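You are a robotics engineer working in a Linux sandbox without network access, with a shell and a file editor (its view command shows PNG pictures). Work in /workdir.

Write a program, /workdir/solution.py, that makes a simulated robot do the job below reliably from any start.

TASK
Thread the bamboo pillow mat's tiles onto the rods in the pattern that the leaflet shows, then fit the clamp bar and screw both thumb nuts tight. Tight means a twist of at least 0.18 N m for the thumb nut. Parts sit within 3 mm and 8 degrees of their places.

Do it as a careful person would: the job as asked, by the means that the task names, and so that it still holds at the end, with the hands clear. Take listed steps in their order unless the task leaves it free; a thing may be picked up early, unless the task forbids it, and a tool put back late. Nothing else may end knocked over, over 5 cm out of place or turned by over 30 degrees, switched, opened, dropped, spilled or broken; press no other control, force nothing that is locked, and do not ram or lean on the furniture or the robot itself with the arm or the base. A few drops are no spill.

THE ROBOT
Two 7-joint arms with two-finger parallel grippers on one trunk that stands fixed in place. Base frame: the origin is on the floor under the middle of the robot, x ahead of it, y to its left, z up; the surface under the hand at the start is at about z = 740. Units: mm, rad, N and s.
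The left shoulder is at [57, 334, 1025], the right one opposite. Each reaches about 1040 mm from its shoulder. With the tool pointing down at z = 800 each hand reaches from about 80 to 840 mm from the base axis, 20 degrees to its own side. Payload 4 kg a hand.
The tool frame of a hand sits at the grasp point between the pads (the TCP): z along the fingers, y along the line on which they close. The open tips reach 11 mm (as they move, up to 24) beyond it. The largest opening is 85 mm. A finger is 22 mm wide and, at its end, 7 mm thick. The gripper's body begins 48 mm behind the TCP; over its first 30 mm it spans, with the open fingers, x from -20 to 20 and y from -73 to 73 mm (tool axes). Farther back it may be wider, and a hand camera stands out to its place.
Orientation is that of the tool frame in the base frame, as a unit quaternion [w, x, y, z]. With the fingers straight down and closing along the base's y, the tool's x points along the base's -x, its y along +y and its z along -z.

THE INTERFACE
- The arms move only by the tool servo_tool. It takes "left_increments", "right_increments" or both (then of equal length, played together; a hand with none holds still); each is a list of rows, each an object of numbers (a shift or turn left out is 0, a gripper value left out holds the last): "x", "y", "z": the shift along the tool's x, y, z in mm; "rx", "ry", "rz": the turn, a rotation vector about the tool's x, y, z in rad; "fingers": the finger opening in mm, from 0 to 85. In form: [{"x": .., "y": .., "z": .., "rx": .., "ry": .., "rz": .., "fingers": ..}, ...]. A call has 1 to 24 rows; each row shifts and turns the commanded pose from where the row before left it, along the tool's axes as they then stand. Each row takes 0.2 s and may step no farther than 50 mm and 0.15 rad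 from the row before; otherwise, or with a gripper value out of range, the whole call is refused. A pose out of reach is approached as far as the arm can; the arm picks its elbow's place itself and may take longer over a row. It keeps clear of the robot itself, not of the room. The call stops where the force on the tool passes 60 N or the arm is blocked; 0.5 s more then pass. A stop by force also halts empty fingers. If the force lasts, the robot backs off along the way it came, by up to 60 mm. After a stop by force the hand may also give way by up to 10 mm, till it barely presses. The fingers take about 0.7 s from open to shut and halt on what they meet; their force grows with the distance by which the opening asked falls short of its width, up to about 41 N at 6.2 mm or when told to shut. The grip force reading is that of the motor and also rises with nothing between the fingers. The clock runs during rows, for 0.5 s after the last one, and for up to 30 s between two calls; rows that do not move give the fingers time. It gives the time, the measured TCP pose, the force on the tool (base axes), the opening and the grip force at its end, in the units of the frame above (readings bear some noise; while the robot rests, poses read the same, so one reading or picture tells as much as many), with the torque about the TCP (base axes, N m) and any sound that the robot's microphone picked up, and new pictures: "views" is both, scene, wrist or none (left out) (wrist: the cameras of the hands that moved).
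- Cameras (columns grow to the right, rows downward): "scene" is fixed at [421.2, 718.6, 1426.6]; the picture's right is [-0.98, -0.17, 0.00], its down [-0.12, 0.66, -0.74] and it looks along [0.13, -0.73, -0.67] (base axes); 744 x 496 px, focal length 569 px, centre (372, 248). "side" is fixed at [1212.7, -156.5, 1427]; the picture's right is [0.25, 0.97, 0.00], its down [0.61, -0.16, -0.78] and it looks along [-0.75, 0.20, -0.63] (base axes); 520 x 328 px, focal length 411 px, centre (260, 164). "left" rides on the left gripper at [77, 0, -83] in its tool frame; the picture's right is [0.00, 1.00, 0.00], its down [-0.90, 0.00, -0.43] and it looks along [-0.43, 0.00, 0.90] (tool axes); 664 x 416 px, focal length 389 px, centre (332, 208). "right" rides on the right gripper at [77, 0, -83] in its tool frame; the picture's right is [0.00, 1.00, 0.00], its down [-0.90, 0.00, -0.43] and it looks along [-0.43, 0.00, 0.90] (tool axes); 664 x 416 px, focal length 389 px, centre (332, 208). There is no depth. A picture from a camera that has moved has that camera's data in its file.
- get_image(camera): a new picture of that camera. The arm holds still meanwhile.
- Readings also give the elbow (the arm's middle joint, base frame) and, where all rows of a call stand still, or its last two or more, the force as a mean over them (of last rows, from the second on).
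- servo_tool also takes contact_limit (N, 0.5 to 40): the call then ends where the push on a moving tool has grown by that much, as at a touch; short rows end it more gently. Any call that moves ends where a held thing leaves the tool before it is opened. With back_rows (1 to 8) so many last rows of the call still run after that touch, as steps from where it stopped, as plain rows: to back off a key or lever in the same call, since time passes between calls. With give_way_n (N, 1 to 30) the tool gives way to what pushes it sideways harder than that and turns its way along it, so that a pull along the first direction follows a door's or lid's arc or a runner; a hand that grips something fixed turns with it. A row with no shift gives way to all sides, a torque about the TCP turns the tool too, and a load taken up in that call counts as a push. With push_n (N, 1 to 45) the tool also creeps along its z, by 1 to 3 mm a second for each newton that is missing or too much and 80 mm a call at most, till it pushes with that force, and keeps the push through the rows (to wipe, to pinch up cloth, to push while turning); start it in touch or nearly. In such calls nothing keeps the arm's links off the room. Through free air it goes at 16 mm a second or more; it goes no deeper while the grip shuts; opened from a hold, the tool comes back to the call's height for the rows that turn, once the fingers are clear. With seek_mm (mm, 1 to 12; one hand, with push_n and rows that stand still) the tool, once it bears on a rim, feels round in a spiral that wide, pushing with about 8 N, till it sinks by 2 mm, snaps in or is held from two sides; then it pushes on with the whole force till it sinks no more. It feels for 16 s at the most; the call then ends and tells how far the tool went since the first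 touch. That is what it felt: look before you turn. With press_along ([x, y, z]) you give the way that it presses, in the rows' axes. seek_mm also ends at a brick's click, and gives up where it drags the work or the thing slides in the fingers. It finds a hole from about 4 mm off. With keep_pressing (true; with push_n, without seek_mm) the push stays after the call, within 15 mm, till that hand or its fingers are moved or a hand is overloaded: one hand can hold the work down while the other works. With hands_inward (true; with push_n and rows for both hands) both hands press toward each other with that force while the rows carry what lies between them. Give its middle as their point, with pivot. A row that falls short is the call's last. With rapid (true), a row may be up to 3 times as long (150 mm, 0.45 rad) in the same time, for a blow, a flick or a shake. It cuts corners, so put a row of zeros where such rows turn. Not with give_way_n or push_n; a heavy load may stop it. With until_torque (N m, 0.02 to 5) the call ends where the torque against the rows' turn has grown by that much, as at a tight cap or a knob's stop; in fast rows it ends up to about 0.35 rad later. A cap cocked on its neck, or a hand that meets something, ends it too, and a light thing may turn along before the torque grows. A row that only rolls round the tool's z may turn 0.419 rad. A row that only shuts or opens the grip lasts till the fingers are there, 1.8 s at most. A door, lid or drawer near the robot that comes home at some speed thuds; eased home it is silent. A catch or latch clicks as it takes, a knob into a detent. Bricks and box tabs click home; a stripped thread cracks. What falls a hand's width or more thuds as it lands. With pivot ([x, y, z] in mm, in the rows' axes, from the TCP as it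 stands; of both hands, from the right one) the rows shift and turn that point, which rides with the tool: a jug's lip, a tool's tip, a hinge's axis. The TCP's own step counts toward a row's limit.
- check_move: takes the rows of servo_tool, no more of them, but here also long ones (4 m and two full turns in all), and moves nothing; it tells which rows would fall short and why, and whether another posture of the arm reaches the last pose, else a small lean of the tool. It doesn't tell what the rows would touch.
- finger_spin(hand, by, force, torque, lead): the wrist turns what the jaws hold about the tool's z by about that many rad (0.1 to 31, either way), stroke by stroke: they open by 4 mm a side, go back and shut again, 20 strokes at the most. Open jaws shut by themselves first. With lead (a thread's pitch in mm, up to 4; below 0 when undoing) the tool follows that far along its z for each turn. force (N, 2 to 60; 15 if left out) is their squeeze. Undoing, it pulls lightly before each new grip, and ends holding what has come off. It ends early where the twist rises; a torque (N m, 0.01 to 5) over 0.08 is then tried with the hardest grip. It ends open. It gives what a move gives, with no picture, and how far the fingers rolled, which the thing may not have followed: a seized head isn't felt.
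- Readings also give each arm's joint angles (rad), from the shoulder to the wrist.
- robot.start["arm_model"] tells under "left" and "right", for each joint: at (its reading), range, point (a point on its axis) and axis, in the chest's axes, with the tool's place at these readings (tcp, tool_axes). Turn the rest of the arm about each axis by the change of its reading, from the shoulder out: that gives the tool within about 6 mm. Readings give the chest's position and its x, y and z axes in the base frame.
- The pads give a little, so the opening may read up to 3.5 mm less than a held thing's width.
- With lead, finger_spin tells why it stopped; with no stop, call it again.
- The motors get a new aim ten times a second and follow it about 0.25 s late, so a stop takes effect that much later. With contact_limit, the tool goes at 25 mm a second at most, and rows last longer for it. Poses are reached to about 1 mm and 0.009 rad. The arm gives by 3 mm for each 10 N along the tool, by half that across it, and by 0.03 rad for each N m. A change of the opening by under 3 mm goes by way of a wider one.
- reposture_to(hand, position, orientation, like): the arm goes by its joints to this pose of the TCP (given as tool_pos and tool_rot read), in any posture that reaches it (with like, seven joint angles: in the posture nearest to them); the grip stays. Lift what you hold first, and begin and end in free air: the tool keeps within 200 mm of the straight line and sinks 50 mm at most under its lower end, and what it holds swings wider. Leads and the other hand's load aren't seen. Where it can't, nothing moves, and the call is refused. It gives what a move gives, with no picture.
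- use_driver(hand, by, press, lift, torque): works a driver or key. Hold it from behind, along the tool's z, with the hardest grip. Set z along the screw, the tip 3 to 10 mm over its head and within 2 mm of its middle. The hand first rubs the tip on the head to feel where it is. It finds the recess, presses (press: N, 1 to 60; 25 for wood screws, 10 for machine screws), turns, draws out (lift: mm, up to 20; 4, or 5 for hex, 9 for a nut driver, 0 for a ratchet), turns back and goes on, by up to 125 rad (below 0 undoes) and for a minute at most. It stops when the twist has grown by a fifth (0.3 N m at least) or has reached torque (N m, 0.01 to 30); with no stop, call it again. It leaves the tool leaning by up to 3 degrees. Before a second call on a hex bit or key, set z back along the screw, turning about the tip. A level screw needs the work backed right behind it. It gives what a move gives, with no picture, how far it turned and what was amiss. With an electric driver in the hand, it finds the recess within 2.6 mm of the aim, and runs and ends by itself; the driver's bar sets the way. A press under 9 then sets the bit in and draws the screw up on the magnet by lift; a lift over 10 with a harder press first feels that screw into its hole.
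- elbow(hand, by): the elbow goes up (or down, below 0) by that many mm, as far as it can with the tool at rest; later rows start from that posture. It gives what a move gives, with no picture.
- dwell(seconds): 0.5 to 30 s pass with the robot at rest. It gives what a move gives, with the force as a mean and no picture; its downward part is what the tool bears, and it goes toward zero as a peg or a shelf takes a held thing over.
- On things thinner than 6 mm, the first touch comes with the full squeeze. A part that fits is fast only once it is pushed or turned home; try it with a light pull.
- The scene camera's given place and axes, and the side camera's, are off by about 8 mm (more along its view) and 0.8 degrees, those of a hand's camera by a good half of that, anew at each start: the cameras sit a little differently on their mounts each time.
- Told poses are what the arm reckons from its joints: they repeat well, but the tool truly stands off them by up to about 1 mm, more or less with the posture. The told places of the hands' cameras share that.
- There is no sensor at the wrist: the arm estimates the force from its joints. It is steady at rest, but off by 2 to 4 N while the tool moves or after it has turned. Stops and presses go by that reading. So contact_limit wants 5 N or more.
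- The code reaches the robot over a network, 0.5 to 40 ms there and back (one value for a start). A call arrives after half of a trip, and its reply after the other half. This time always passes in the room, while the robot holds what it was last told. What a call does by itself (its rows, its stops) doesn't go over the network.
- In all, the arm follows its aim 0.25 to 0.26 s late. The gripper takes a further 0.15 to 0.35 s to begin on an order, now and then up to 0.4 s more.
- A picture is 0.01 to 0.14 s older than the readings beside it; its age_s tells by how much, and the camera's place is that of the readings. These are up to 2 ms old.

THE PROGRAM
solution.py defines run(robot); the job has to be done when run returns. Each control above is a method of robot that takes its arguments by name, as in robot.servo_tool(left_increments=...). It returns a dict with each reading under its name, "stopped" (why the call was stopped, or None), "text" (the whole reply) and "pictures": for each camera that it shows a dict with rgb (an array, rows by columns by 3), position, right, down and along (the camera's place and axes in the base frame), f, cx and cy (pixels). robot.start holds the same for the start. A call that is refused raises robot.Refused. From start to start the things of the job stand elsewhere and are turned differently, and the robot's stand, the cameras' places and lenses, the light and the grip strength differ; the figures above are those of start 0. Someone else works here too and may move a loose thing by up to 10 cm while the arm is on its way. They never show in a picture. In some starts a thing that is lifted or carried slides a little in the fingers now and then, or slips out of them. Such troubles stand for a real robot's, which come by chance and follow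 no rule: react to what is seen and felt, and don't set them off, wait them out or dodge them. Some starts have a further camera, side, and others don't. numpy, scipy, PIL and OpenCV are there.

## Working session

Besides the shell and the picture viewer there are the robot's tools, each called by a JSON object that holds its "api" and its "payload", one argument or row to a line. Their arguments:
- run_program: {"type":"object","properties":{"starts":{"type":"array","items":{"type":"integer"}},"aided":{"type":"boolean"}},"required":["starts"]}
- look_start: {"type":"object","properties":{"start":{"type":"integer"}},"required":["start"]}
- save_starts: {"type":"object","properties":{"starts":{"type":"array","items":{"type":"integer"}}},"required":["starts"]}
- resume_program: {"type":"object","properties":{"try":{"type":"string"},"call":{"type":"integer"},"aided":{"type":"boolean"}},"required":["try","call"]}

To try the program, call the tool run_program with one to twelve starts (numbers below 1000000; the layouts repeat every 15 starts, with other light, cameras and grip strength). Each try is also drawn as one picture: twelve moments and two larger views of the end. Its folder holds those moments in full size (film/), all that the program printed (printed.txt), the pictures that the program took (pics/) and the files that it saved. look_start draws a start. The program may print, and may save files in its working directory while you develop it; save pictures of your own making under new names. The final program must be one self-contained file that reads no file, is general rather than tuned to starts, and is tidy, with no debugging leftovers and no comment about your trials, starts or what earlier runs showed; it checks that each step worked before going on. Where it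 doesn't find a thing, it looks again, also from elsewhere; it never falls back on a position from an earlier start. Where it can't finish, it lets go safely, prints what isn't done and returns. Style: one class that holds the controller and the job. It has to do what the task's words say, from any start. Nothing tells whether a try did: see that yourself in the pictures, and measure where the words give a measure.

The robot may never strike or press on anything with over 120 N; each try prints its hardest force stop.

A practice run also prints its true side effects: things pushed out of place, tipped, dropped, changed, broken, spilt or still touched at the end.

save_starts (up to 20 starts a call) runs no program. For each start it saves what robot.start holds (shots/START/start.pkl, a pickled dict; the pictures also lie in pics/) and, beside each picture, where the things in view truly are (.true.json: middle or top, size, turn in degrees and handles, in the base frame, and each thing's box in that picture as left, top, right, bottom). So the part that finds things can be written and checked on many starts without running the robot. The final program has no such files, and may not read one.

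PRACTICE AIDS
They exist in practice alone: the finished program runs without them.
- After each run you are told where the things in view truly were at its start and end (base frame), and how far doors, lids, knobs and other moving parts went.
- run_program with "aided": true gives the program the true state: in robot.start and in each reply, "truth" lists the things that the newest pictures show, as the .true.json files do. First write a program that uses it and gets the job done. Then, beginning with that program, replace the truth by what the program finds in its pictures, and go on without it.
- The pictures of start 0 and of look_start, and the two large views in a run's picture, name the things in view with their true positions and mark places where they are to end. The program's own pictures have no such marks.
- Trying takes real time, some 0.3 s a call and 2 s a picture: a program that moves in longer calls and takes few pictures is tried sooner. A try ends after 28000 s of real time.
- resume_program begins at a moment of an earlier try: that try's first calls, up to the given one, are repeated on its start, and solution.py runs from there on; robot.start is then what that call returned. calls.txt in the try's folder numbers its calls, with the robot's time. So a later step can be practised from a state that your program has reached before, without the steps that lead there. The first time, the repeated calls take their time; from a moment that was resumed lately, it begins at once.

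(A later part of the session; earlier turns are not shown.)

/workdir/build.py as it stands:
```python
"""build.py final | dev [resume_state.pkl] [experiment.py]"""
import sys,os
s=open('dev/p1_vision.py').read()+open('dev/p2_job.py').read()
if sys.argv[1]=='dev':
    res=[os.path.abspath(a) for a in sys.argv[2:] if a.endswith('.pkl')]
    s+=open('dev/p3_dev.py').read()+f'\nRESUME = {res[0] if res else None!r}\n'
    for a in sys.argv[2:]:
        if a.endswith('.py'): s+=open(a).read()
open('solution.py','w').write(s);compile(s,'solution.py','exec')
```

View /workdir/v/a.png

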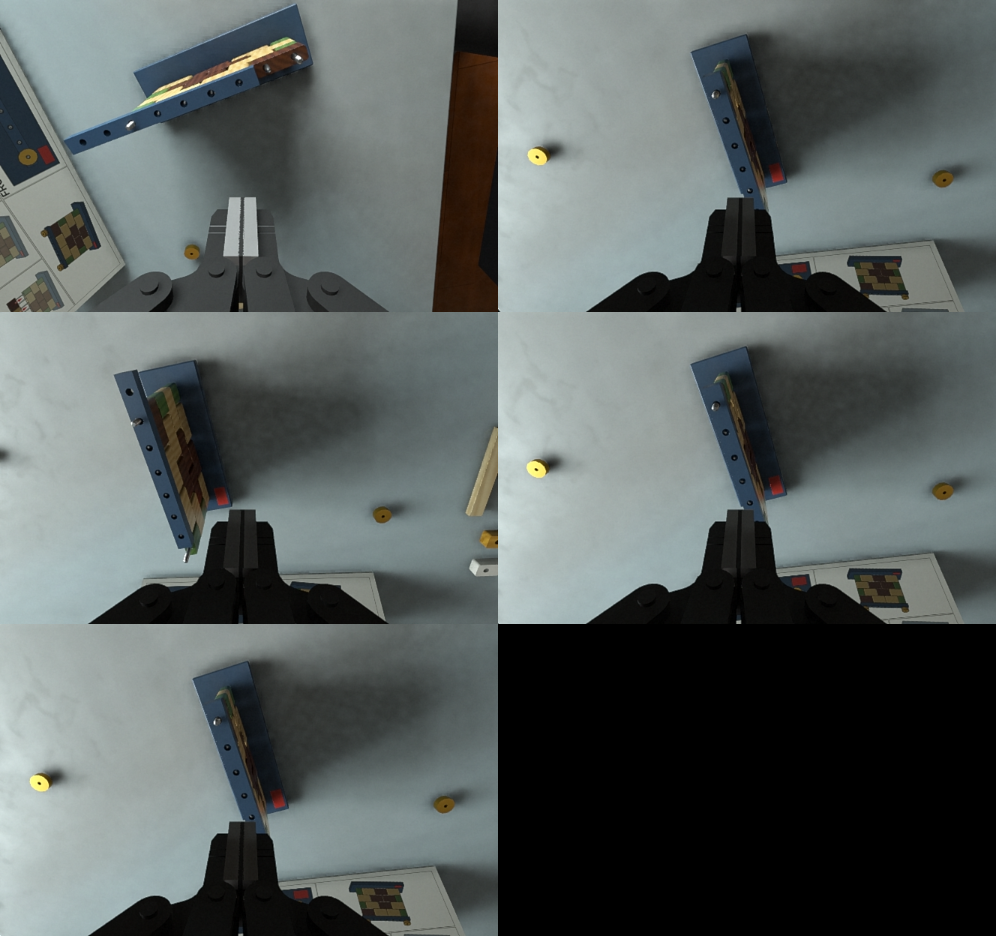

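```bash
cd /workdir; cp dev/p1_vision.py bak/p1_024.py; cp dev/p2_job.py bak/p2_024.py; python3 build.py final && python3 dev/lint.py; diff bak/p2_021.py dev/p2_job.py | grep '^>' | cut -c3-; grep -n -i -E "start [0-9]|trial|earlier run|debug|TODO|open\(" solution.py
```

```text
1757 lines; longest 118
unused ['__init__']
undefined set()
self? set()
[(1747, '            print(f"Stopped: {trouble}.")'), (1753, '        print("Not done: " + ", ".join(left) + "." if left else "The mat is built and both nuts are tight.")')]
        self.area = None          # the stretch of the table over which the job's things lay at first
    def outside(self, point):
        """How far a point lies outside the job's area, beyond which the table may end."""
        return np.max([self.area[0] - point[:2], point[:2] - self.area[1]])

    def spots(self, kind):
        """Places for a part within the job's area, the handiest first."""
        best = np.array([500, np.clip(self.block[1, 3], -100, 100)])
        inside = [at for at in grid(*self.area, 40) if self.outside(at) < 26 - PARTS[kind].size[0] / 2]
        return sorted(inside, key=lambda at: norm(at - best))[:150]

        self.search(lambda: self.leaflet is not None and not self.missing(), place_of(self.block))
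        points = np.r_[self.loose_points(), placed(self.block, grid(*BLOCK))][:, :2]
        self.area = np.array([points.min(0), points.max(0)])
        for at in self.spots(grip.part.kind):
        pulls = [length * way for length, way in product((40, 80, 150), circle(16))
                 if self.outside(spot + length * way) < max(self.outside(spot), 20)]
        pulls.sort(key=lambda pull: (norm(pull) + norm((spot + pull)[:2] - (520, 0))) / 10 - gap(pull))
        near = [part for part in self.parts
                if part.kind == kind and (apart(part.pose, plan.part.pose) < 20 or overlap(part, plan.part))]
        known = self.measure_load(arm, self.look(arm))
            self.parts += [spot.part] if known else []
            at = max(self.spots(arm.load.kind)[:40], key=lambda at: norm(points - at, axis=1).min())
    def measure_shift(self, arm, slot):
        """How far the bar lies off along the rods, from the holes that it covers; None if it is not on them."""
        patch = grid((-9, -5, 0), (9, 5, 0)) + (slot.z + PARTS["bar"].size[2]) * UP
        covered = set()
        for view in self.mat_views(arm):
            block, *_, board = self.fixtures()
            view = without(view, [block, board])
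            for hole in range(-6, 7):
                seen, inside, _ = cover(view, placed(arm.block, patch + hole * PITCH * X), view.masks["blue"])
                if seen > 0.6 and inside > 0.45:
                    covered.add(hole)
            if covered and max(covered) - min(covered) >= 6:
                break
        return PITCH * (max(max(covered) - 3, 0) + min(min(covered) + 3, 0)) if len(covered) > 2 else None

    def take_back(self, arm, slot, load, shift):
        """Grips the bar again where it was let go, as it is on the rods by the wrong holes."""
        way = self.delivery(arm, slot, load.held, load.width)
        if way:
            tool = over(arm, slot, load.held, way.turned, slot.z)
            if self.travel(arm, shifted(tool, 30 * UP), load.width + PLAY) and self.feel(arm, [tool]):
                self.fingers(arm, 0)
                load.held = inv(tool) @ arm.block @ frame((shift, 0, slot.z), way.turned * UP)
                arm.load = load

        return x, y, slot.z + 0.5
            return self.start_nut(arm, slot) and self.fasten(slot, NUT_START - slot.z + LEAD)
        load, released = arm.load, self.thread(arm, slot)
        if self.holding(arm):
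        if slot.kind == "bar":
            shift = self.measure_shift(arm, slot)
            slot.done = shift == 0
            if shift:
                self.take_back(arm, slot, load, shift)
        elif self.seated(arm, slot, 1 if released else 2) and slot.kind == "green" and not self.square(slot):
        return slot.done
```

```bash
cd /workdir && wc -l solution.py && python3 build.py final && python3 dev/lint.py; diff <(cat bak/p1_024.py) dev/p1_vision.py | head; diff bak/p2_024.py dev/p2_job.py | head; ls runs | tail -3; df -h . | tail -1
```

```text
1757 solution.py
1757 lines; longest 118
unused ['__init__']
undefined set()
self? set()
[(1747, '            print(f"Stopped: {trouble}.")'), (1753, '        print("Not done: " + ", ".join(left) + "." if left else "The mat is built and both nuts are tight.")')]
023_start66
023_start67
024_start63
/dev/vda        252G  5.6G   76G   7% /
```

{"api": "run_program", "payload": {
  "starts": [200,201,202,203,204,205,206,207,208,209,210,211]
}}

```text
start 200: the program ran to its end; ended at 1119 s after 502 calls; force stops 0; side effects: none; picture: runs/025_start200/film.png
truly, at the start (base frame, mm): threading block middle [556.0, -28.0, 820.0], turned -87.0 degrees; bamboo tile middle [433.0, -95.0, 755.0], turned 24.0 degrees; bamboo tile middle [707.0, -193.0, 755.0], turned -59.0 degrees; bamboo tile middle [660.0, -49.0, 755.0], turned -100.0 degrees; half tile middle [406.0, -278.0, 755.0], turned -167.0 degrees; bamboo tile middle [571.0, 199.0, 755.0], turned -133.0 degrees; bamboo tile middle [750.0, 306.0, 755.0], turned -114.0 degrees; bamboo tile middle [486.0, -225.0, 755.0], turned -13.0 degrees; half tile middle [657.0, 212.0, 755.0], turned 12.0 degrees; bamboo tile middle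 [717.0, 54.0, 755.0], turned -161.0 degrees; bamboo tile middle [717.0, -22.0, 755.0], turned 159.0 degrees; bamboo tile middle [563.0, -317.0, 755.0], turned -107.0 degrees; half tile middle [465.0, -302.0, 755.0], turned 137.0 degrees; bamboo tile middle [644.0, 76.0, 755.0], turned 168.0 degrees; bamboo tile middle [484.0, -79.0, 755.0], turned -80.0 degrees; bamboo tile middle [642.0, 294.0, 755.0], turned -94.0 degrees
truly, at the end (base frame, mm): threading block middle [556.0, -29.0, 820.0], turned -87.0 degrees; bamboo tile middle [553.0, 36.0, 771.0], turned 93.0 degrees; bamboo tile middle [555.0, -15.0, 771.0], turned 93.0 degrees; bamboo tile middle [553.0, 36.0, 831.0], turned -87.0 degrees; half tile middle [559.0, -106.0, 771.0], turned -89.0 degrees; bamboo tile middle [554.0, 10.0, 801.0], turned 93.0 degrees; bamboo tile middle [555.0, -16.0, 831.0], turned 93.0 degrees; bamboo tile middle [557.0, -67.0, 771.0], turned 92.0 degrees; half tile middle [558.0, -106.0, 831.0], turned -88.0 degrees; bamboo tile middle [554.0, 10.0, 861.0], turned 93.0 degrees; bamboo tile middle [558.0, -93.0, 861.0], turned 92.0 degrees; bamboo tile middle [557.0, -67.0, 831.0], turned -88.0 degrees; half tile middle [553.0, 49.0, 801.0], turned -87.0 degrees; bamboo tile middle [559.0, -94.0, 801.0], turned 92.0 degrees; bamboo tile middle [556.0, -42.0, 861.0], turned -88.0 degrees; bamboo tile middle [556.0, -41.0, 801.0], turned -88.0 degrees
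The mat is built and both nuts are tight.

start 201: the program ran to its end; ended at 1189 s after 604 calls; force stops 0; side effects: none; picture: runs/025_start201/film.png
truly, at the start (base frame, mm): threading block middle [726.0, 104.0, 820.0], turned 163.0 degrees; bamboo tile middle [584.0, -177.0, 755.0], turned -137.0 degrees; bamboo tile middle [596.0, 3.0, 755.0], turned 10.0 degrees; bamboo tile middle [832.0, 297.0, 755.0], turned 34.0 degrees; half tile middle [608.0, -93.0, 755.0], turned -67.0 degrees; bamboo tile middle [680.0, 230.0, 755.0], turned 142.0 degrees; bamboo tile middle [761.0, 251.0, 755.0], turned -171.0 degrees; bamboo tile middle [702.0, -140.0, 755.0], turned -7.0 degrees; half tile middle [563.0, 388.0, 755.0], turned 25.0 degrees; bamboo tile middle [460.0, 309.0, 755.0], turned 99.0 degrees; bamboo tile middle [795.0, -74.0, 755.0], turned 90.0 degrees; bamboo tile middle [706.0, -2.0, 755.0], turned 175.0 degrees; half tile middle [498.0, -103.0, 755.0], turned -8.0 degrees; bamboo tile middle [531.0, -46.0, 755.0], turned -3.0 degrees; bamboo tile middle [723.0, -82.0, 755.0], turned -71.0 degrees; bamboo tile middle [497.0, 222.0, 755.0], turned -158.0 degrees
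truly, at the end (base frame, mm): threading block middle [726.0, 104.0, 820.0], turned 163.0 degrees; bamboo tile middle [715.0, 108.0, 861.0], turned -17.0 degrees; bamboo tile middle [714.0, 107.0, 801.0], turned -18.0 degrees; bamboo tile middle [789.0, 85.0, 831.0], turned -18.0 degrees; half tile middle [802.0, 81.0, 861.0], turned -18.0 degrees; bamboo tile middle [763.0, 92.0, 801.0], turned 163.0 degrees; bamboo tile middle [739.0, 101.0, 771.0], turned 163.0 degrees; bamboo tile middle [764.0, 92.0, 861.0], turned -18.0 degrees; half tile middle [801.0, 81.0, 801.0], turned -16.0 degrees; bamboo tile middle [690.0, 115.0, 771.0], turned 160.0 degrees; bamboo tile middle [665.0, 123.0, 861.0], turned -17.0 degrees; bamboo tile middle [789.0, 85.0, 771.0], turned 163.0 degrees; half tile middle [651.0, 127.0, 831.0], turned -18.0 degrees; bamboo tile middle [665.0, 124.0, 801.0], turned -18.0 degrees; bamboo tile middle [690.0, 116.0, 831.0], turned -17.0 degrees; bamboo tile middle [739.0, 100.0, 831.0], turned 162.0 degrees
The mat is built and both nuts are tight.

start 202: the program ran to its end; ended at 1218 s after 574 calls; force stops 0; side effects: none; picture: runs/025_start202/film.png
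truly, at the start (base frame, mm): threading block middle [615.0, 77.0, 820.0], turned 89.0 degrees; bamboo tile middle [472.0, 199.0, 755.0], turned 11.0 degrees; bamboo tile middle [583.0, -141.0, 755.0], turned 167.0 degrees; bamboo tile middle [600.0, 311.0, 755.0], turned -59.0 degrees; half tile middle [772.0, 33.0, 755.0], turned 76.0 degrees; bamboo tile middle [618.0, 242.0, 755.0], turned 43.0 degrees; bamboo tile middle [531.0, 357.0, 755.0], turned 158.0 degrees; bamboo tile middle [729.0, -92.0, 755.0], turned -41.0 degrees; half tile middle [363.0, 419.0, 755.0], turned -18.0 degrees; bamboo tile middle [363.0, 150.0, 755.0], turned -70.0 degrees; bamboo tile middle [750.0, -202.0, 755.0], turned 52.0 degrees; bamboo tile middle [641.0, -269.0, 755.0], turned -167.0 degrees; half tile middle [509.0, 135.0, 755.0], turned -61.0 degrees; bamboo tile middle [508.0, -63.0, 755.0], turned -101.0 degrees; bamboo tile middle [660.0, 295.0, 755.0], turned 166.0 degrees; bamboo tile middle [454.0, 82.0, 755.0], turned -27.0 degrees
truly, at the end (base frame, mm): threading block middle [615.0, 77.0, 820.0], turned 89.0 degrees; bamboo tile middle [614.0, 12.0, 831.0], turned -91.0 degrees; bamboo tile middle [615.0, 64.0, 831.0], turned 89.0 degrees; bamboo tile middle [617.0, 141.0, 801.0], turned -94.0 degrees; half tile middle [614.0, 0.0, 861.0], turned 87.0 degrees; bamboo tile middle [615.0, 89.0, 801.0], turned -92.0 degrees; bamboo tile middle [615.0, 64.0, 771.0], turned 89.0 degrees; bamboo tile middle [615.0, 90.0, 861.0], turned 89.0 degrees; half tile middle [616.0, 154.0, 771.0], turned -91.0 degrees; bamboo tile middle [616.0, 116.0, 771.0], turned -91.0 degrees; bamboo tile middle [617.0, 142.0, 861.0], turned 89.0 degrees; bamboo tile middle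 [615.0, 39.0, 861.0], turned -92.0 degrees; half tile middle [617.0, 156.0, 831.0], turned -91.0 degrees; bamboo tile middle [616.0, 115.0, 831.0], turned -91.0 degrees; bamboo tile middle [613.0, 12.0, 771.0], turned 90.0 degrees; bamboo tile middle [615.0, 39.0, 801.0], turned -91.0 degrees
The mat is built and both nuts are tight.

start 203: the program ran to its end; ended at 1179 s after 545 calls; force stops 0; side effects: none; picture: runs/025_start203/film.png
truly, at the start (base frame, mm): threading block middle [581.0, 17.0, 820.0], turned -87.0 degrees; bamboo tile middle [508.0, -191.0, 755.0], turned 22.0 degrees; bamboo tile middle [662.0, -133.0, 755.0], turned 74.0 degrees; bamboo tile middle [494.0, 271.0, 755.0], turned -57.0 degrees; half tile middle [694.0, -7.0, 755.0], turned 18.0 degrees; bamboo tile middle [493.0, 104.0, 755.0], turned -40.0 degrees; bamboo tile middle [407.0, 96.0, 755.0], turned -88.0 degrees; bamboo tile middle [779.0, -253.0, 755.0], turned -159.0 degrees; half tile middle [608.0, 253.0, 755.0], turned -92.0 degrees; bamboo tile middle [671.0, 128.0, 755.0], turned -40.0 degrees; bamboo tile middle [477.0, -405.0, 755.0], turned 115.0 degrees; bamboo tile middle [524.0, -271.0, 755.0], turned -170.0 degrees; half tile middle [509.0, -58.0, 755.0], turned 99.0 degrees; bamboo tile middle [349.0, 63.0, 755.0], turned -127.0 degrees; bamboo tile middle [362.0, -36.0, 755.0], turned 22.0 degrees; bamboo tile middle [418.0, 10.0, 755.0], turned -5.0 degrees
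truly, at the end (base frame, mm): threading block middle [580.0, 18.0, 820.0], turned -87.0 degrees; bamboo tile middle [584.0, -47.0, 801.0], turned 93.0 degrees; bamboo tile middle [578.0, 57.0, 801.0], turned 94.0 degrees; bamboo tile middle [582.0, -22.0, 771.0], turned -89.0 degrees; half tile middle [584.0, -59.0, 831.0], turned 92.0 degrees; bamboo tile middle [583.0, -47.0, 861.0], turned -87.0 degrees; bamboo tile middle [579.0, 30.0, 771.0], turned -86.0 degrees; bamboo tile middle [581.0, 5.0, 861.0], turned -87.0 degrees; half tile middle [577.0, 96.0, 801.0], turned -87.0 degrees; bamboo tile middle [576.0, 82.0, 771.0], turned -86.0 degrees; bamboo tile middle [581.0, 5.0, 801.0], turned -86.0 degrees; bamboo tile middle [577.0, 82.0, 831.0], turned -87.0 degrees; half tile middle [576.0, 95.0, 861.0], turned 93.0 degrees; bamboo tile middle [578.0, 57.0, 861.0], turned -87.0 degrees; bamboo tile middle [582.0, -21.0, 831.0], turned 93.0 degrees; bamboo tile middle [579.0, 31.0, 831.0], turned 93.0 degrees
The mat is built and both nuts are tight.

start 204: the program ran to its end; ended at 1181 s after 525 calls; force stops 0; side effects: none; picture: runs/025_start204/film.png
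truly, at the start (base frame, mm): threading block middle [643.0, 7.0, 820.0], turned -93.0 degrees; bamboo tile middle [505.0, 37.0, 755.0], turned 163.0 degrees; bamboo tile middle [824.0, -174.0, 755.0], turned -109.0 degrees; bamboo tile middle [528.0, 195.0, 755.0], turned -164.0 degrees; half tile middle [569.0, -117.0, 755.0], turned 85.0 degrees; bamboo tile middle [930.0, 287.0, 755.0], turned 117.0 degrees; bamboo tile middle [633.0, 242.0, 755.0], turned 150.0 degrees; bamboo tile middle [674.0, -182.0, 755.0], turned 177.0 degrees; half tile middle [430.0, 13.0, 755.0], turned 18.0 degrees; bamboo tile middle [643.0, 333.0, 755.0], turned -31.0 degrees; bamboo tile middle [423.0, -149.0, 755.0], turned 55.0 degrees; bamboo tile middle [832.0, -70.0, 755.0], turned 142.0 degrees; half tile middle [689.0, -355.0, 755.0], turned 27.0 degrees; bamboo tile middle [796.0, 60.0, 755.0], turned -141.0 degrees; bamboo tile middle [502.0, -41.0, 755.0], turned 166.0 degrees; bamboo tile middle [791.0, 187.0, 755.0], turned -106.0 degrees
truly, at the end (base frame, mm): threading block middle [643.0, 6.0, 820.0], turned -93.0 degrees; bamboo tile middle [646.0, 71.0, 831.0], turned 87.0 degrees; bamboo tile middle [643.0, -7.0, 801.0], turned -93.0 degrees; bamboo tile middle [641.0, -32.0, 831.0], turned 87.0 degrees; half tile middle [639.0, -71.0, 831.0], turned 87.0 degrees; bamboo tile middle [639.0, -58.0, 861.0], turned 87.0 degrees; bamboo tile middle [643.0, 19.0, 771.0], turned 87.0 degrees; bamboo tile middle [641.0, -33.0, 771.0], turned -93.0 degrees; half tile middle [647.0, 84.0, 801.0], turned -93.0 degrees; bamboo tile middle [647.0, 71.0, 771.0], turned -93.0 degrees; bamboo tile middle [645.0, 45.0, 801.0], turned 87.0 degrees; bamboo tile middle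 [642.0, -7.0, 861.0], turned 87.0 degrees; half tile middle [639.0, -72.0, 771.0], turned 87.0 degrees; bamboo tile middle [645.0, 46.0, 861.0], turned -93.0 degrees; bamboo tile middle [640.0, -59.0, 801.0], turned -91.0 degrees; bamboo tile middle [643.0, 19.0, 831.0], turned 87.0 degrees
The mat is built and both nuts are tight.

start 205: the program ran to its end; ended at 1084 s after 507 calls; force stops 0; side effects: none; picture: runs/025_start205/film.png
truly, at the start (base frame, mm): threading block middle [549.0, 2.0, 820.0], turned -98.0 degrees; bamboo tile middle [765.0, -341.0, 755.0], turned 140.0 degrees; bamboo tile middle [405.0, -31.0, 755.0], turned 115.0 degrees; bamboo tile middle [384.0, 293.0, 755.0], turned 12.0 degrees; half tile middle [612.0, -184.0, 755.0], turned 116.0 degrees; bamboo tile middle [309.0, 150.0, 755.0], turned 35.0 degrees; bamboo tile middle [753.0, 254.0, 755.0], turned -135.0 degrees; bamboo tile middle [614.0, -339.0, 755.0], turned 99.0 degrees; half tile middle [611.0, 213.0, 755.0], turned 112.0 degrees; bamboo tile middle [462.0, 219.0, 755.0], turned -160.0 degrees; bamboo tile middle [507.0, -231.0, 755.0], turned 105.0 degrees; bamboo tile middle [692.0, -184.0, 755.0], turned 65.0 degrees; half tile middle [537.0, -140.0, 755.0], turned -151.0 degrees; bamboo tile middle [604.0, 282.0, 755.0], turned 130.0 degrees; bamboo tile middle [344.0, -101.0, 755.0], turned 25.0 degrees; bamboo tile middle [496.0, 160.0, 755.0], turned -121.0 degrees
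truly, at the end (base frame, mm): threading block middle [550.0, 3.0, 820.0], turned -98.0 degrees; bamboo tile middle [547.0, -11.0, 861.0], turned -98.0 degrees; bamboo tile middle [548.0, -10.0, 801.0], turned 81.0 degrees; bamboo tile middle [544.0, -35.0, 771.0], turned -97.0 degrees; half tile middle [540.0, -74.0, 831.0], turned -98.0 degrees; bamboo tile middle [550.0, 15.0, 771.0], turned 82.0 degrees; bamboo tile middle [540.0, -63.0, 861.0], turned 82.0 degrees; bamboo tile middle [554.0, 41.0, 861.0], turned 82.0 degrees; half tile middle [540.0, -76.0, 771.0], turned 83.0 degrees; bamboo tile middle [540.0, -62.0, 801.0], turned 80.0 degrees; bamboo tile middle [552.0, 16.0, 831.0], turned 82.0 degrees; bamboo tile middle [544.0, -36.0, 831.0], turned 82.0 degrees; half tile middle [560.0, 79.0, 861.0], turned -98.0 degrees; bamboo tile middle [558.0, 67.0, 771.0], turned 82.0 degrees; bamboo tile middle [557.0, 66.0, 831.0], turned 82.0 degrees; bamboo tile middle [554.0, 41.0, 801.0], turned -98.0 degrees
The mat is built and both nuts are tight.

start 206: the program ran to its end; ended at 1061 s after 487 calls; force stops 0; side effects: none; picture: runs/025_start206/film.png
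truly, at the start (base frame, mm): threading block middle [403.0, 28.0, 820.0], turned -159.0 degrees; bamboo tile middle [674.0, 81.0, 755.0], turned 5.0 degrees; bamboo tile middle [445.0, -245.0, 755.0], turned 42.0 degrees; bamboo tile middle [604.0, 263.0, 755.0], turned 49.0 degrees; half tile middle [578.0, -7.0, 755.0], turned -128.0 degrees; bamboo tile middle [408.0, 203.0, 755.0], turned 122.0 degrees; bamboo tile middle [448.0, 382.0, 755.0], turned -88.0 degrees; bamboo tile middle [619.0, -219.0, 755.0], turned -139.0 degrees; half tile middle [385.0, 361.0, 755.0], turned 145.0 degrees; bamboo tile middle [727.0, 409.0, 755.0], turned -79.0 degrees; bamboo tile middle [779.0, -125.0, 755.0], turned 115.0 degrees; bamboo tile middle [801.0, -201.0, 755.0], turned 103.0 degrees; half tile middle [569.0, -56.0, 755.0], turned -179.0 degrees; bamboo tile middle [412.0, 146.0, 755.0], turned 156.0 degrees; bamboo tile middle [597.0, 44.0, 755.0], turned -145.0 degrees; bamboo tile middle [704.0, -68.0, 755.0], turned -172.0 degrees
truly, at the end (base frame, mm): threading block middle [402.0, 28.0, 820.0], turned -159.0 degrees; bamboo tile middle [463.0, 50.0, 771.0], turned 21.0 degrees; bamboo tile middle [439.0, 42.0, 801.0], turned 21.0 degrees; bamboo tile middle [342.0, 5.0, 801.0], turned 23.0 degrees; half tile middle [329.0, -1.0, 831.0], turned 21.0 degrees; bamboo tile middle [414.0, 32.0, 771.0], turned -161.0 degrees; bamboo tile middle [390.0, 23.0, 801.0], turned 21.0 degrees; bamboo tile middle [365.0, 14.0, 831.0], turned -159.0 degrees; half tile middle [330.0, 0.0, 771.0], turned -159.0 degrees; bamboo tile middle [439.0, 42.0, 861.0], turned 21.0 degrees; bamboo tile middle [341.0, 5.0, 861.0], turned -160.0 degrees; bamboo tile middle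 [391.0, 24.0, 861.0], turned -159.0 degrees; half tile middle [476.0, 56.0, 861.0], turned -159.0 degrees; bamboo tile middle [365.0, 14.0, 771.0], turned -158.0 degrees; bamboo tile middle [464.0, 50.0, 831.0], turned -159.0 degrees; bamboo tile middle [415.0, 33.0, 831.0], turned -159.0 degrees
The mat is built and both nuts are tight.

start 207: the program ran to its end; ended at 1268 s after 625 calls; force stops 0; side effects: none; picture: runs/025_start207/film.png
truly, at the start (base frame, mm): threading block middle [681.0, 36.0, 820.0], turned -91.0 degrees; bamboo tile middle [876.0, -144.0, 755.0], turned -160.0 degrees; bamboo tile middle [503.0, -261.0, 755.0], turned 134.0 degrees; bamboo tile middle [661.0, 369.0, 755.0], turned 150.0 degrees; half tile middle [555.0, -150.0, 755.0], turned -165.0 degrees; bamboo tile middle [562.0, 67.0, 755.0], turned 73.0 degrees; bamboo tile middle [762.0, 327.0, 755.0], turned -65.0 degrees; bamboo tile middle [604.0, -200.0, 755.0], turned 47.0 degrees; half tile middle [761.0, 228.0, 755.0], turned -168.0 degrees; bamboo tile middle [498.0, 106.0, 755.0], turned -5.0 degrees; bamboo tile middle [581.0, -24.0, 755.0], turned -171.0 degrees; bamboo tile middle [876.0, 60.0, 755.0], turned -18.0 degrees; half tile middle [751.0, -103.0, 755.0], turned -11.0 degrees; bamboo tile middle [557.0, 226.0, 755.0], turned 164.0 degrees; bamboo tile middle [570.0, -89.0, 755.0], turned -110.0 degrees; bamboo tile middle [447.0, 295.0, 755.0], turned -18.0 degrees
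truly, at the end (base frame, mm): threading block middle [681.0, 36.0, 820.0], turned -91.0 degrees; bamboo tile middle [681.0, 24.0, 861.0], turned -91.0 degrees; bamboo tile middle [680.0, -29.0, 861.0], turned -91.0 degrees; bamboo tile middle [681.0, -3.0, 771.0], turned 89.0 degrees; half tile middle [679.0, -42.0, 771.0], turned -94.0 degrees; bamboo tile middle [683.0, 75.0, 801.0], turned 89.0 degrees; bamboo tile middle [681.0, 23.0, 801.0], turned -92.0 degrees; bamboo tile middle [680.0, -29.0, 801.0], turned 89.0 degrees; half tile middle [679.0, -43.0, 831.0], turned 89.0 degrees; bamboo tile middle [683.0, 100.0, 831.0], turned -91.0 degrees; bamboo tile middle [681.0, 49.0, 831.0], turned 89.0 degrees; bamboo tile middle [682.0, 74.0, 861.0], turned -91.0 degrees; half tile middle [683.0, 114.0, 861.0], turned 89.0 degrees; bamboo tile middle [683.0, 100.0, 771.0], turned 89.0 degrees; bamboo tile middle [680.0, -3.0, 831.0], turned -91.0 degrees; bamboo tile middle [681.0, 50.0, 771.0], turned 89.0 degrees
The mat is built and both nuts are tight.

start 208: the program ran to its end; ended at 1244 s after 621 calls; force stops 0; side effects: none; picture: runs/025_start208/film.png
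truly, at the start (base frame, mm): threading block middle [535.0, -213.0, 820.0], turned -91.0 degrees; bamboo tile middle [426.0, -467.0, 755.0], turned -31.0 degrees; bamboo tile middle [664.0, -290.0, 755.0], turned 162.0 degrees; bamboo tile middle [430.0, -27.0, 755.0], turned -19.0 degrees; half tile middle [413.0, -137.0, 755.0], turned -40.0 degrees; bamboo tile middle [587.0, 148.0, 755.0], turned 57.0 degrees; bamboo tile middle [671.0, 48.0, 755.0], turned -52.0 degrees; bamboo tile middle [354.0, -118.0, 755.0], turned -170.0 degrees; half tile middle [381.0, 142.0, 755.0], turned -129.0 degrees; bamboo tile middle [759.0, 194.0, 755.0], turned 141.0 degrees; bamboo tile middle [390.0, -78.0, 755.0], turned 1.0 degrees; bamboo tile middle [676.0, -347.0, 755.0], turned -162.0 degrees; half tile middle [421.0, -271.0, 755.0], turned -170.0 degrees; bamboo tile middle [698.0, -142.0, 755.0], turned -101.0 degrees; bamboo tile middle [654.0, -214.0, 755.0], turned 120.0 degrees; bamboo tile middle [569.0, 21.0, 755.0], turned 159.0 degrees
truly, at the end (base frame, mm): threading block middle [535.0, -212.0, 820.0], turned -91.0 degrees; bamboo tile middle [534.0, -251.0, 771.0], turned 89.0 degrees; bamboo tile middle [535.0, -199.0, 771.0], turned -91.0 degrees; bamboo tile middle [535.0, -251.0, 831.0], turned 89.0 degrees; half tile middle [538.0, -134.0, 801.0], turned 86.0 degrees; bamboo tile middle [535.0, -199.0, 831.0], turned 88.0 degrees; bamboo tile middle [533.0, -278.0, 861.0], turned -91.0 degrees; bamboo tile middle [534.0, -277.0, 801.0], turned -92.0 degrees; half tile middle [536.0, -135.0, 861.0], turned -91.0 degrees; bamboo tile middle [535.0, -225.0, 861.0], turned 88.0 degrees; bamboo tile middle [535.0, -225.0, 801.0], turned 89.0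 degrees; bamboo tile middle [537.0, -148.0, 771.0], turned -93.0 degrees; half tile middle [533.0, -290.0, 831.0], turned 89.0 degrees; bamboo tile middle [536.0, -147.0, 831.0], turned -91.0 degrees; bamboo tile middle [536.0, -174.0, 861.0], turned -91.0 degrees; bamboo tile middle [536.0, -174.0, 801.0], turned -91.0 degrees
The mat is built and both nuts are tight.

start 209: the program ran to its end; ended at 1189 s after 543 calls; force stops 0; side effects: none; picture: runs/025_start209/film.png
truly, at the start (base frame, mm): threading block middle [648.0, -240.0, 820.0], turned -88.0 degrees; bamboo tile middle [747.0, -467.0, 755.0], turned -72.0 degrees; bamboo tile middle [523.0, -217.0, 755.0], turned 126.0 degrees; bamboo tile middle [616.0, -41.0, 755.0], turned 38.0 degrees; half tile middle [696.0, -87.0, 755.0], turned 74.0 degrees; bamboo tile middle [628.0, -93.0, 755.0], turned -168.0 degrees; bamboo tile middle [670.0, -27.0, 755.0], turned 89.0 degrees; bamboo tile middle [872.0, -363.0, 755.0], turned -20.0 degrees; half tile middle [601.0, 115.0, 755.0], turned 137.0 degrees; bamboo tile middle [436.0, 125.0, 755.0], turned 35.0 degrees; bamboo tile middle [528.0, -424.0, 755.0], turned -16.0 degrees; bamboo tile middle [817.0, -58.0, 755.0], turned 71.0 degrees; half tile middle [587.0, -488.0, 755.0], turned 68.0 degrees; bamboo tile middle [541.0, 63.0, 755.0], turned 13.0 degrees; bamboo tile middle [802.0, -267.0, 755.0], turned 53.0 degrees; bamboo tile middle [783.0, 145.0, 755.0], turned 115.0 degrees
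truly, at the end (base frame, mm): threading block middle [648.0, -240.0, 820.0], turned -88.0 degrees; bamboo tile middle [650.0, -305.0, 801.0], turned 91.0 degrees; bamboo tile middle [648.0, -253.0, 801.0], turned -88.0 degrees; bamboo tile middle [646.0, -176.0, 771.0], turned 92.0 degrees; half tile middle [650.0, -319.0, 771.0], turned 92.0 degrees; bamboo tile middle [648.0, -227.0, 831.0], turned -88.0 degrees; bamboo tile middle [647.0, -202.0, 801.0], turned 91.0 degrees; bamboo tile middle [647.0, -202.0, 861.0], turned 91.0 degrees; half tile middle [651.0, -317.0, 831.0], turned -89.0 degrees; bamboo tile middle [647.0, -175.0, 831.0], turned 92.0 degrees; bamboo tile middle [648.0, -227.0, 771.0], turned 92.0 degrees; bamboo tile middle [648.0, -253.0, 861.0], turned -88.0 degrees; half tile middle [645.0, -162.0, 801.0], turned 91.0 degrees; bamboo tile middle [649.0, -279.0, 771.0], turned 92.0 degrees; bamboo tile middle [649.0, -279.0, 831.0], turned 92.0 degrees; bamboo tile middle [649.0, -305.0, 861.0], turned 91.0 degrees
The mat is built and both nuts are tight.

start 210: the program ran to its end; ended at 1069 s after 492 calls; force stops 0; side effects: none; picture: runs/025_start210/film.png
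truly, at the start (base frame, mm): threading block middle [529.0, 65.0, 820.0], turned -95.0 degrees; bamboo tile middle [713.0, 95.0, 755.0], turned -107.0 degrees; bamboo tile middle [358.0, -79.0, 755.0], turned 144.0 degrees; bamboo tile middle [681.0, 244.0, 755.0], turned 40.0 degrees; half tile middle [567.0, -119.0, 755.0], turned -54.0 degrees; bamboo tile middle [428.0, 121.0, 755.0], turned 154.0 degrees; bamboo tile middle [571.0, 251.0, 755.0], turned -46.0 degrees; bamboo tile middle [713.0, -281.0, 755.0], turned 55.0 degrees; half tile middle [611.0, 125.0, 755.0], turned 68.0 degrees; bamboo tile middle [613.0, 330.0, 755.0], turned -2.0 degrees; bamboo tile middle [625.0, 20.0, 755.0], turned -109.0 degrees; bamboo tile middle [642.0, -58.0, 755.0], turned -94.0 degrees; half tile middle [652.0, -172.0, 755.0], turned 72.0 degrees; bamboo tile middle [376.0, 17.0, 755.0], turned -109.0 degrees; bamboo tile middle [518.0, -259.0, 755.0], turned -166.0 degrees; bamboo tile middle [400.0, 255.0, 755.0], turned -113.0 degrees
truly, at the end (base frame, mm): threading block middle [529.0, 65.0, 820.0], turned -95.0 degrees; bamboo tile middle [532.0, 103.0, 861.0], turned -95.0 degrees; bamboo tile middle [530.0, 78.0, 771.0], turned 85.0 degrees; bamboo tile middle [525.0, 26.0, 831.0], turned -95.0 degrees; half tile middle [536.0, 142.0, 801.0], turned 85.0 degrees; bamboo tile middle [524.0, 1.0, 861.0], turned 85.0 degrees; bamboo tile middle [528.0, 52.0, 801.0], turned -95.0 degrees; bamboo tile middle [526.0, 25.0, 771.0], turned 85.0 degrees; half tile middle [536.0, 141.0, 861.0], turned 85.0 degrees; bamboo tile middle [523.0, 0.0, 801.0], turned -95.0 degrees; bamboo tile middle [532.0, 103.0, 801.0], turned -95.0 degrees; bamboo tile middle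 [528.0, 52.0, 861.0], turned -95.0 degrees; half tile middle [523.0, -12.0, 771.0], turned 85.0 degrees; bamboo tile middle [534.0, 129.0, 831.0], turned -95.0 degrees; bamboo tile middle [535.0, 130.0, 771.0], turned -96.0 degrees; bamboo tile middle [530.0, 77.0, 831.0], turned -95.0 degrees
The mat is built and both nuts are tight.

start 211: the program ran to its end; ended at 1079 s after 482 calls; force stops 0; side effects: none; picture: runs/025_start211/film.png
truly, at the start (base frame, mm): threading block middle [541.0, -38.0, 820.0], turned -88.0 degrees; bamboo tile middle [440.0, -13.0, 755.0], turned 114.0 degrees; bamboo tile middle [492.0, -384.0, 755.0], turned -171.0 degrees; bamboo tile middle [607.0, 137.0, 755.0], turned 17.0 degrees; half tile middle [724.0, -141.0, 755.0], turned -66.0 degrees; bamboo tile middle [621.0, -76.0, 755.0], turned -69.0 degrees; bamboo tile middle [525.0, 191.0, 755.0], turned -157.0 degrees; bamboo tile middle [497.0, -193.0, 755.0], turned -80.0 degrees; half tile middle [639.0, 58.0, 755.0], turned -126.0 degrees; bamboo tile middle [767.0, 296.0, 755.0], turned -117.0 degrees; bamboo tile middle [414.0, -262.0, 755.0], turned 148.0 degrees; bamboo tile middle [443.0, -155.0, 755.0], turned -37.0 degrees; half tile middle [794.0, -338.0, 755.0], turned 114.0 degrees; bamboo tile middle [489.0, 133.0, 755.0], turned 175.0 degrees; bamboo tile middle [685.0, 150.0, 755.0], turned 73.0 degrees; bamboo tile middle [337.0, 129.0, 755.0], turned -170.0 degrees
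truly, at the end (base frame, mm): threading block middle [540.0, -38.0, 820.0], turned -88.0 degrees; bamboo tile middle [543.0, -103.0, 801.0], turned 93.0 degrees; bamboo tile middle [540.0, -50.0, 801.0], turned -87.0 degrees; bamboo tile middle [542.0, -77.0, 771.0], turned -87.0 degrees; half tile middle [543.0, -115.0, 831.0], turned 92.0 degrees; bamboo tile middle [543.0, -103.0, 861.0], turned -87.0 degrees; bamboo tile middle [540.0, -24.0, 771.0], turned 93.0 degrees; bamboo tile middle [538.0, 27.0, 831.0], turned -88.0 degrees; half tile middle [537.0, 41.0, 801.0], turned 93.0 degrees; bamboo tile middle [540.0, -51.0, 861.0], turned 93.0 degrees; bamboo tile middle [539.0, -24.0, 831.0], turned -88.0 degrees; bamboo tile middle [542.0, -76.0, 831.0], turned 93.0 degrees; half tile middle [537.0, 40.0, 861.0], turned -88.0 degrees; bamboo tile middle [537.0, 27.0, 771.0], turned 90.0 degrees; bamboo tile middle [539.0, 1.0, 861.0], turned 92.0 degrees; bamboo tile middle [538.0, 1.0, 801.0], turned 94.0 degrees
The mat is built and both nuts are tight.
```

```bash
cd /workdir && cat dev/ends.py && python3 dev/ends.py 025; ls runs/025_start200; for d in runs/025_*; do echo $d $(grep -c -i "left the tool\|held thing left" $d/calls.txt) $(grep -c -i "thud" $d/calls.txt); done; head -5 runs/025_start200/calls.txt
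```

```text
"""mat seen from the side in the run's last side view and in the last scene frame; red-mark end on the left"""
import sys,glob,cv2,json,numpy as np
B={0:(529,65,-95),1:(541,-38,-88),2:(513,-65,-5),3:(589,-62,-171),4:(550,45,-90),5:(556,-28,-87),6:(726,104,163),7:(615,77,89),8:(581,17,-87),9:(643,7,-93),10:(549,3,-98),11:(403,28,-159),12:(681,36,-91),13:(535,-213,-91),14:(648,-240,-88)}
def proj(c,P):
    d=P-np.array(c['position']);z=d@c['along']
    return np.stack([d@c['right']/z*c['f']+c['cx'],d@c['down']/z*c['f']+c['cy']],-1),z
ims=[]
for d in sorted(glob.glob(f'/workdir/runs/{sys.argv[1]}*')):
    s=int(d.split('start')[-1]);x,y,a=B[s%15];a=np.radians(a);ex=np.array([np.cos(a),np.sin(a),0]);ey=np.array([-ex[1],ex[0],0]);o=np.array([x,y,740.])
    u,v=np.meshgrid(np.arange(-120,120,.75),np.arange(180,-15,-.75))
    face=lambda c:o+u[...,None]*ex+v[...,None]*[0,0,1]+6.5*np.sign((c['position']-o)@ey)*ey
    js=sorted((f for f in glob.glob(d+'/pics/*.json') if 'left' in f or 'right' in f),key=lambda f:int(f.split('/')[-1].split('_')[0]))
    best=np.zeros(u.shape+(3,),np.uint8)
    for f in js[::-1]:
        c=json.load(open(f));p,z=proj(c,face(c));q=p[60:220,40:280]
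        e=c['position']-(o+[0,0,80])
        if z.min()>30 and abs(e@ey)/np.linalg.norm(e)>.33 and ((q>0)&(q<[664,330])).all(-1).mean()>.8:
            best=cv2.remap(cv2.imread(f[:-4]+'png'),*(p-.5).astype(np.float32).transpose(2,0,1),cv2.INTER_CUBIC);break
    c=json.load(open(d+'/pics/000_scene.json'));fr=cv2.imread(sorted(glob.glob(d+'/film/*.png'))[-1])
    k=min(400/(2*c['cy']),640/(2*c['cx']));p=(proj(c,o+[0,0,80])[0]-[c['cx'],c['cy']])*k+[320,200]
    crop=cv2.resize(cv2.getRectSubPix(fr,(128,104),tuple(map(float,p))),(320,260),interpolation=cv2.INTER_CUBIC)
    im=(255*(np.hstack([best,crop])/255)**.7).astype(np.uint8).copy()
    cv2.putText(im,str(s),(5,25),0,.8,(0,0,255),2);ims.append(im)
while len(ims)%2: ims.append(0*ims[0])
cv2.imwrite('/workdir/v/a.png',np.vstack([np.hstack(ims[i:i+2]) for i in range(0,len(ims),2)]))
calls.txt
film
film.png
pics
printed.txt
solution.py
runs/025_start200 0 0
runs/025_start201 0 0
runs/025_start202 0 0
runs/025_start203 0 0
runs/025_start204 0 0
runs/025_start205 0 0
runs/025_start206 0 0
runs/025_start207 0 0
runs/025_start208 0 0
runs/025_start209 0 0
runs/025_start210 0 0
runs/025_start211 0 0
1 2.3 s servo_tool
2 4.0 s servo_tool
3 4.0 s get_image
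4 5.7 s servo_tool
5 5.8 s get_image
```

View /workdir/v/a.png

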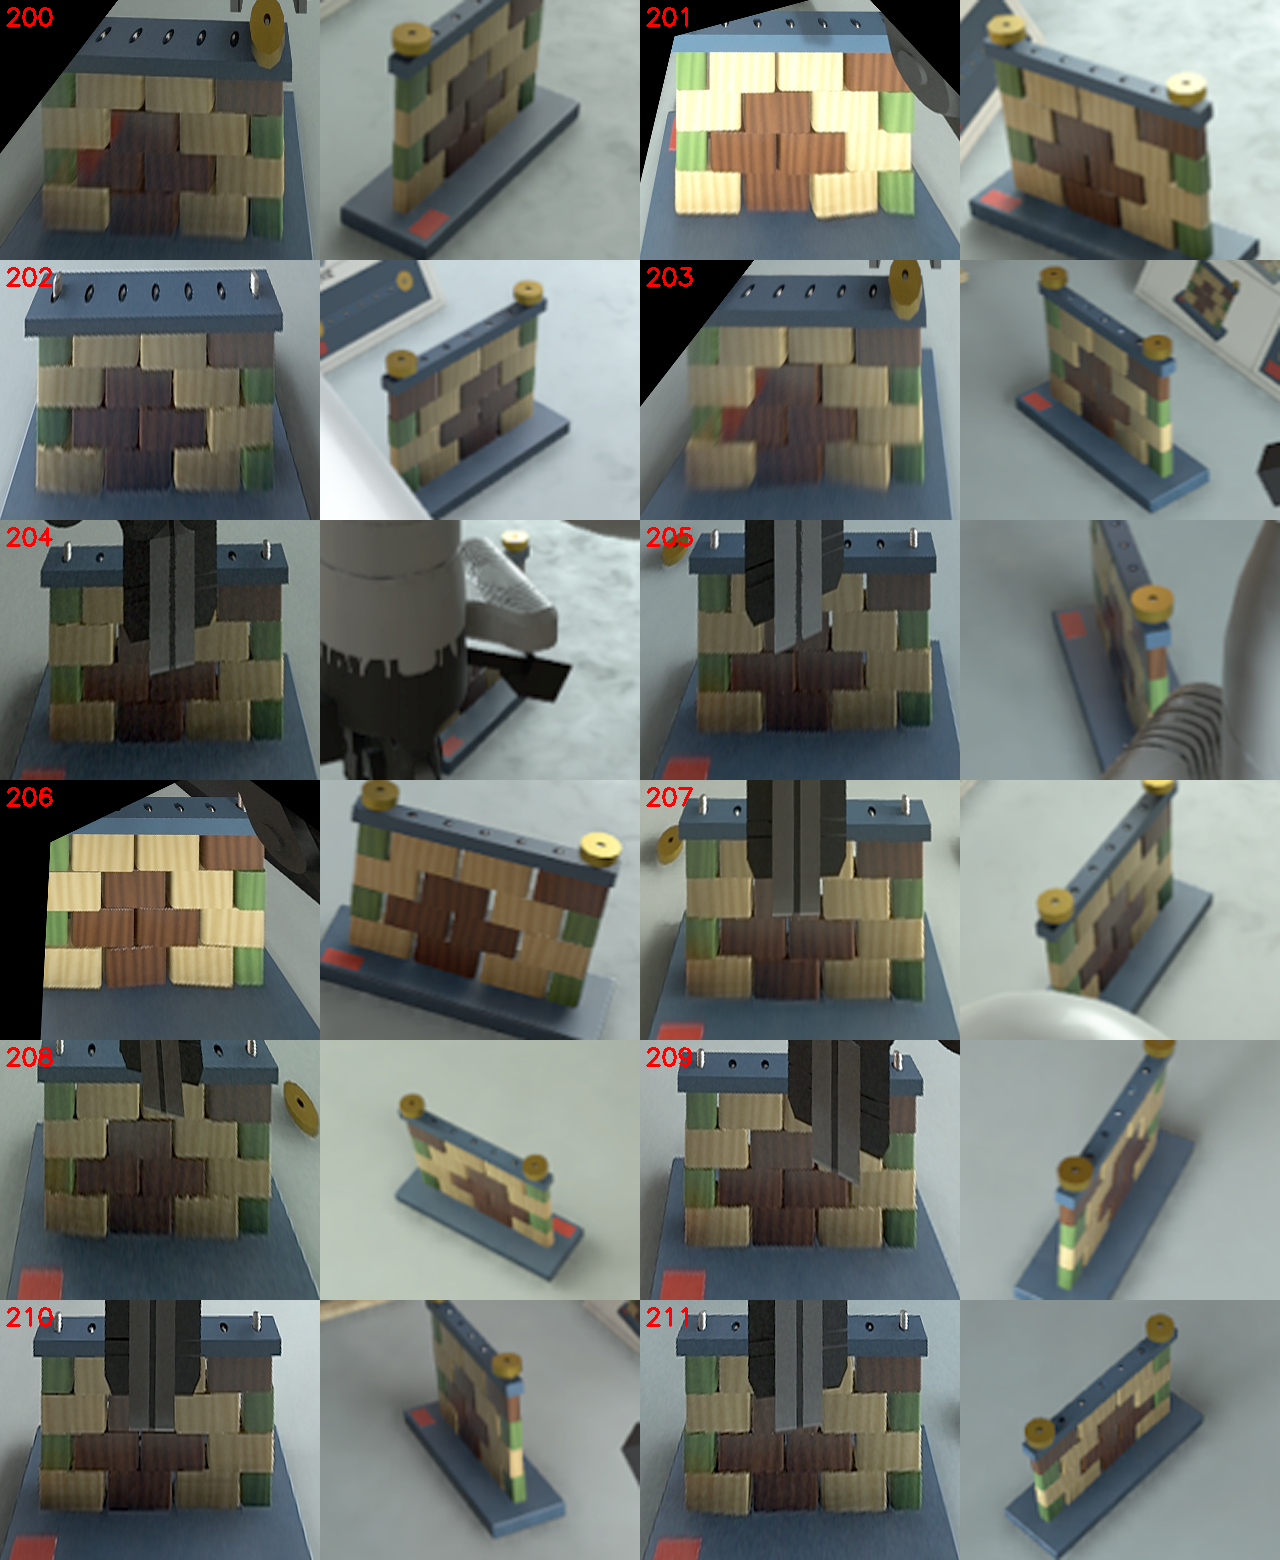

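```bash
cd /workdir && python3 - <<'E'
import cv2,numpy as np
for s in (200,204,205,210):
    im=cv2.imread(f'runs/025_start{s}/film.png'); print(im.shape)
ims=[]
for s in (200,204,205,210):
    im=cv2.imread(f'runs/025_start{s}/film.png')
    h=im.shape[0]
    ims.append(im[int(h*0.58):])
cv2.imwrite('v/a.png',np.vstack(ims))
print(np.vstack(ims).shape)
E
ls runs/025_start204/film; ls runs/025_start204/pics | tail -8; tail -22 runs/025_start204/calls.txt
```

```text
(1000, 1280, 3)
(1000, 1280, 3)
(1000, 1280, 3)
(1000, 1280, 3)
(1680, 1280, 3)
00_0s.png
01_42s.png
02_89s.png
03_133s.png
04_187s.png
05_272s.png
06_383s.png
07_536s.png
08_736s.png
09_865s.png
10_1017s.png
11_1181s.png
522_right.json
522_right.png
530_right.json
530_right.png
555_left.json
555_left.png
574_right.json
574_right.png
504 1148.9 s servo_tool
505 1149.8 s servo_tool
506 1150.7 s servo_tool
507 1151.6 s servo_tool
508 1152.5 s servo_tool
509 1153.5 s servo_tool
510 1154.4 s servo_tool
511 1155.3 s servo_tool
512 1156.2 s servo_tool
513 1157.8 s servo_tool
514 1158.5 s servo_tool
515 1164.6 s servo_tool
516 1166.5 s servo_tool
517 1170.0 s servo_tool
518 1170.0 s get_image
519 1172.0 s servo_tool
520 1173.3 s servo_tool
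521 1174.2 s servo_tool
522 1175.4 s servo_tool
523 1176.1 s servo_tool
524 1177.0 s servo_tool
525 1180.5 s servo_tool
```

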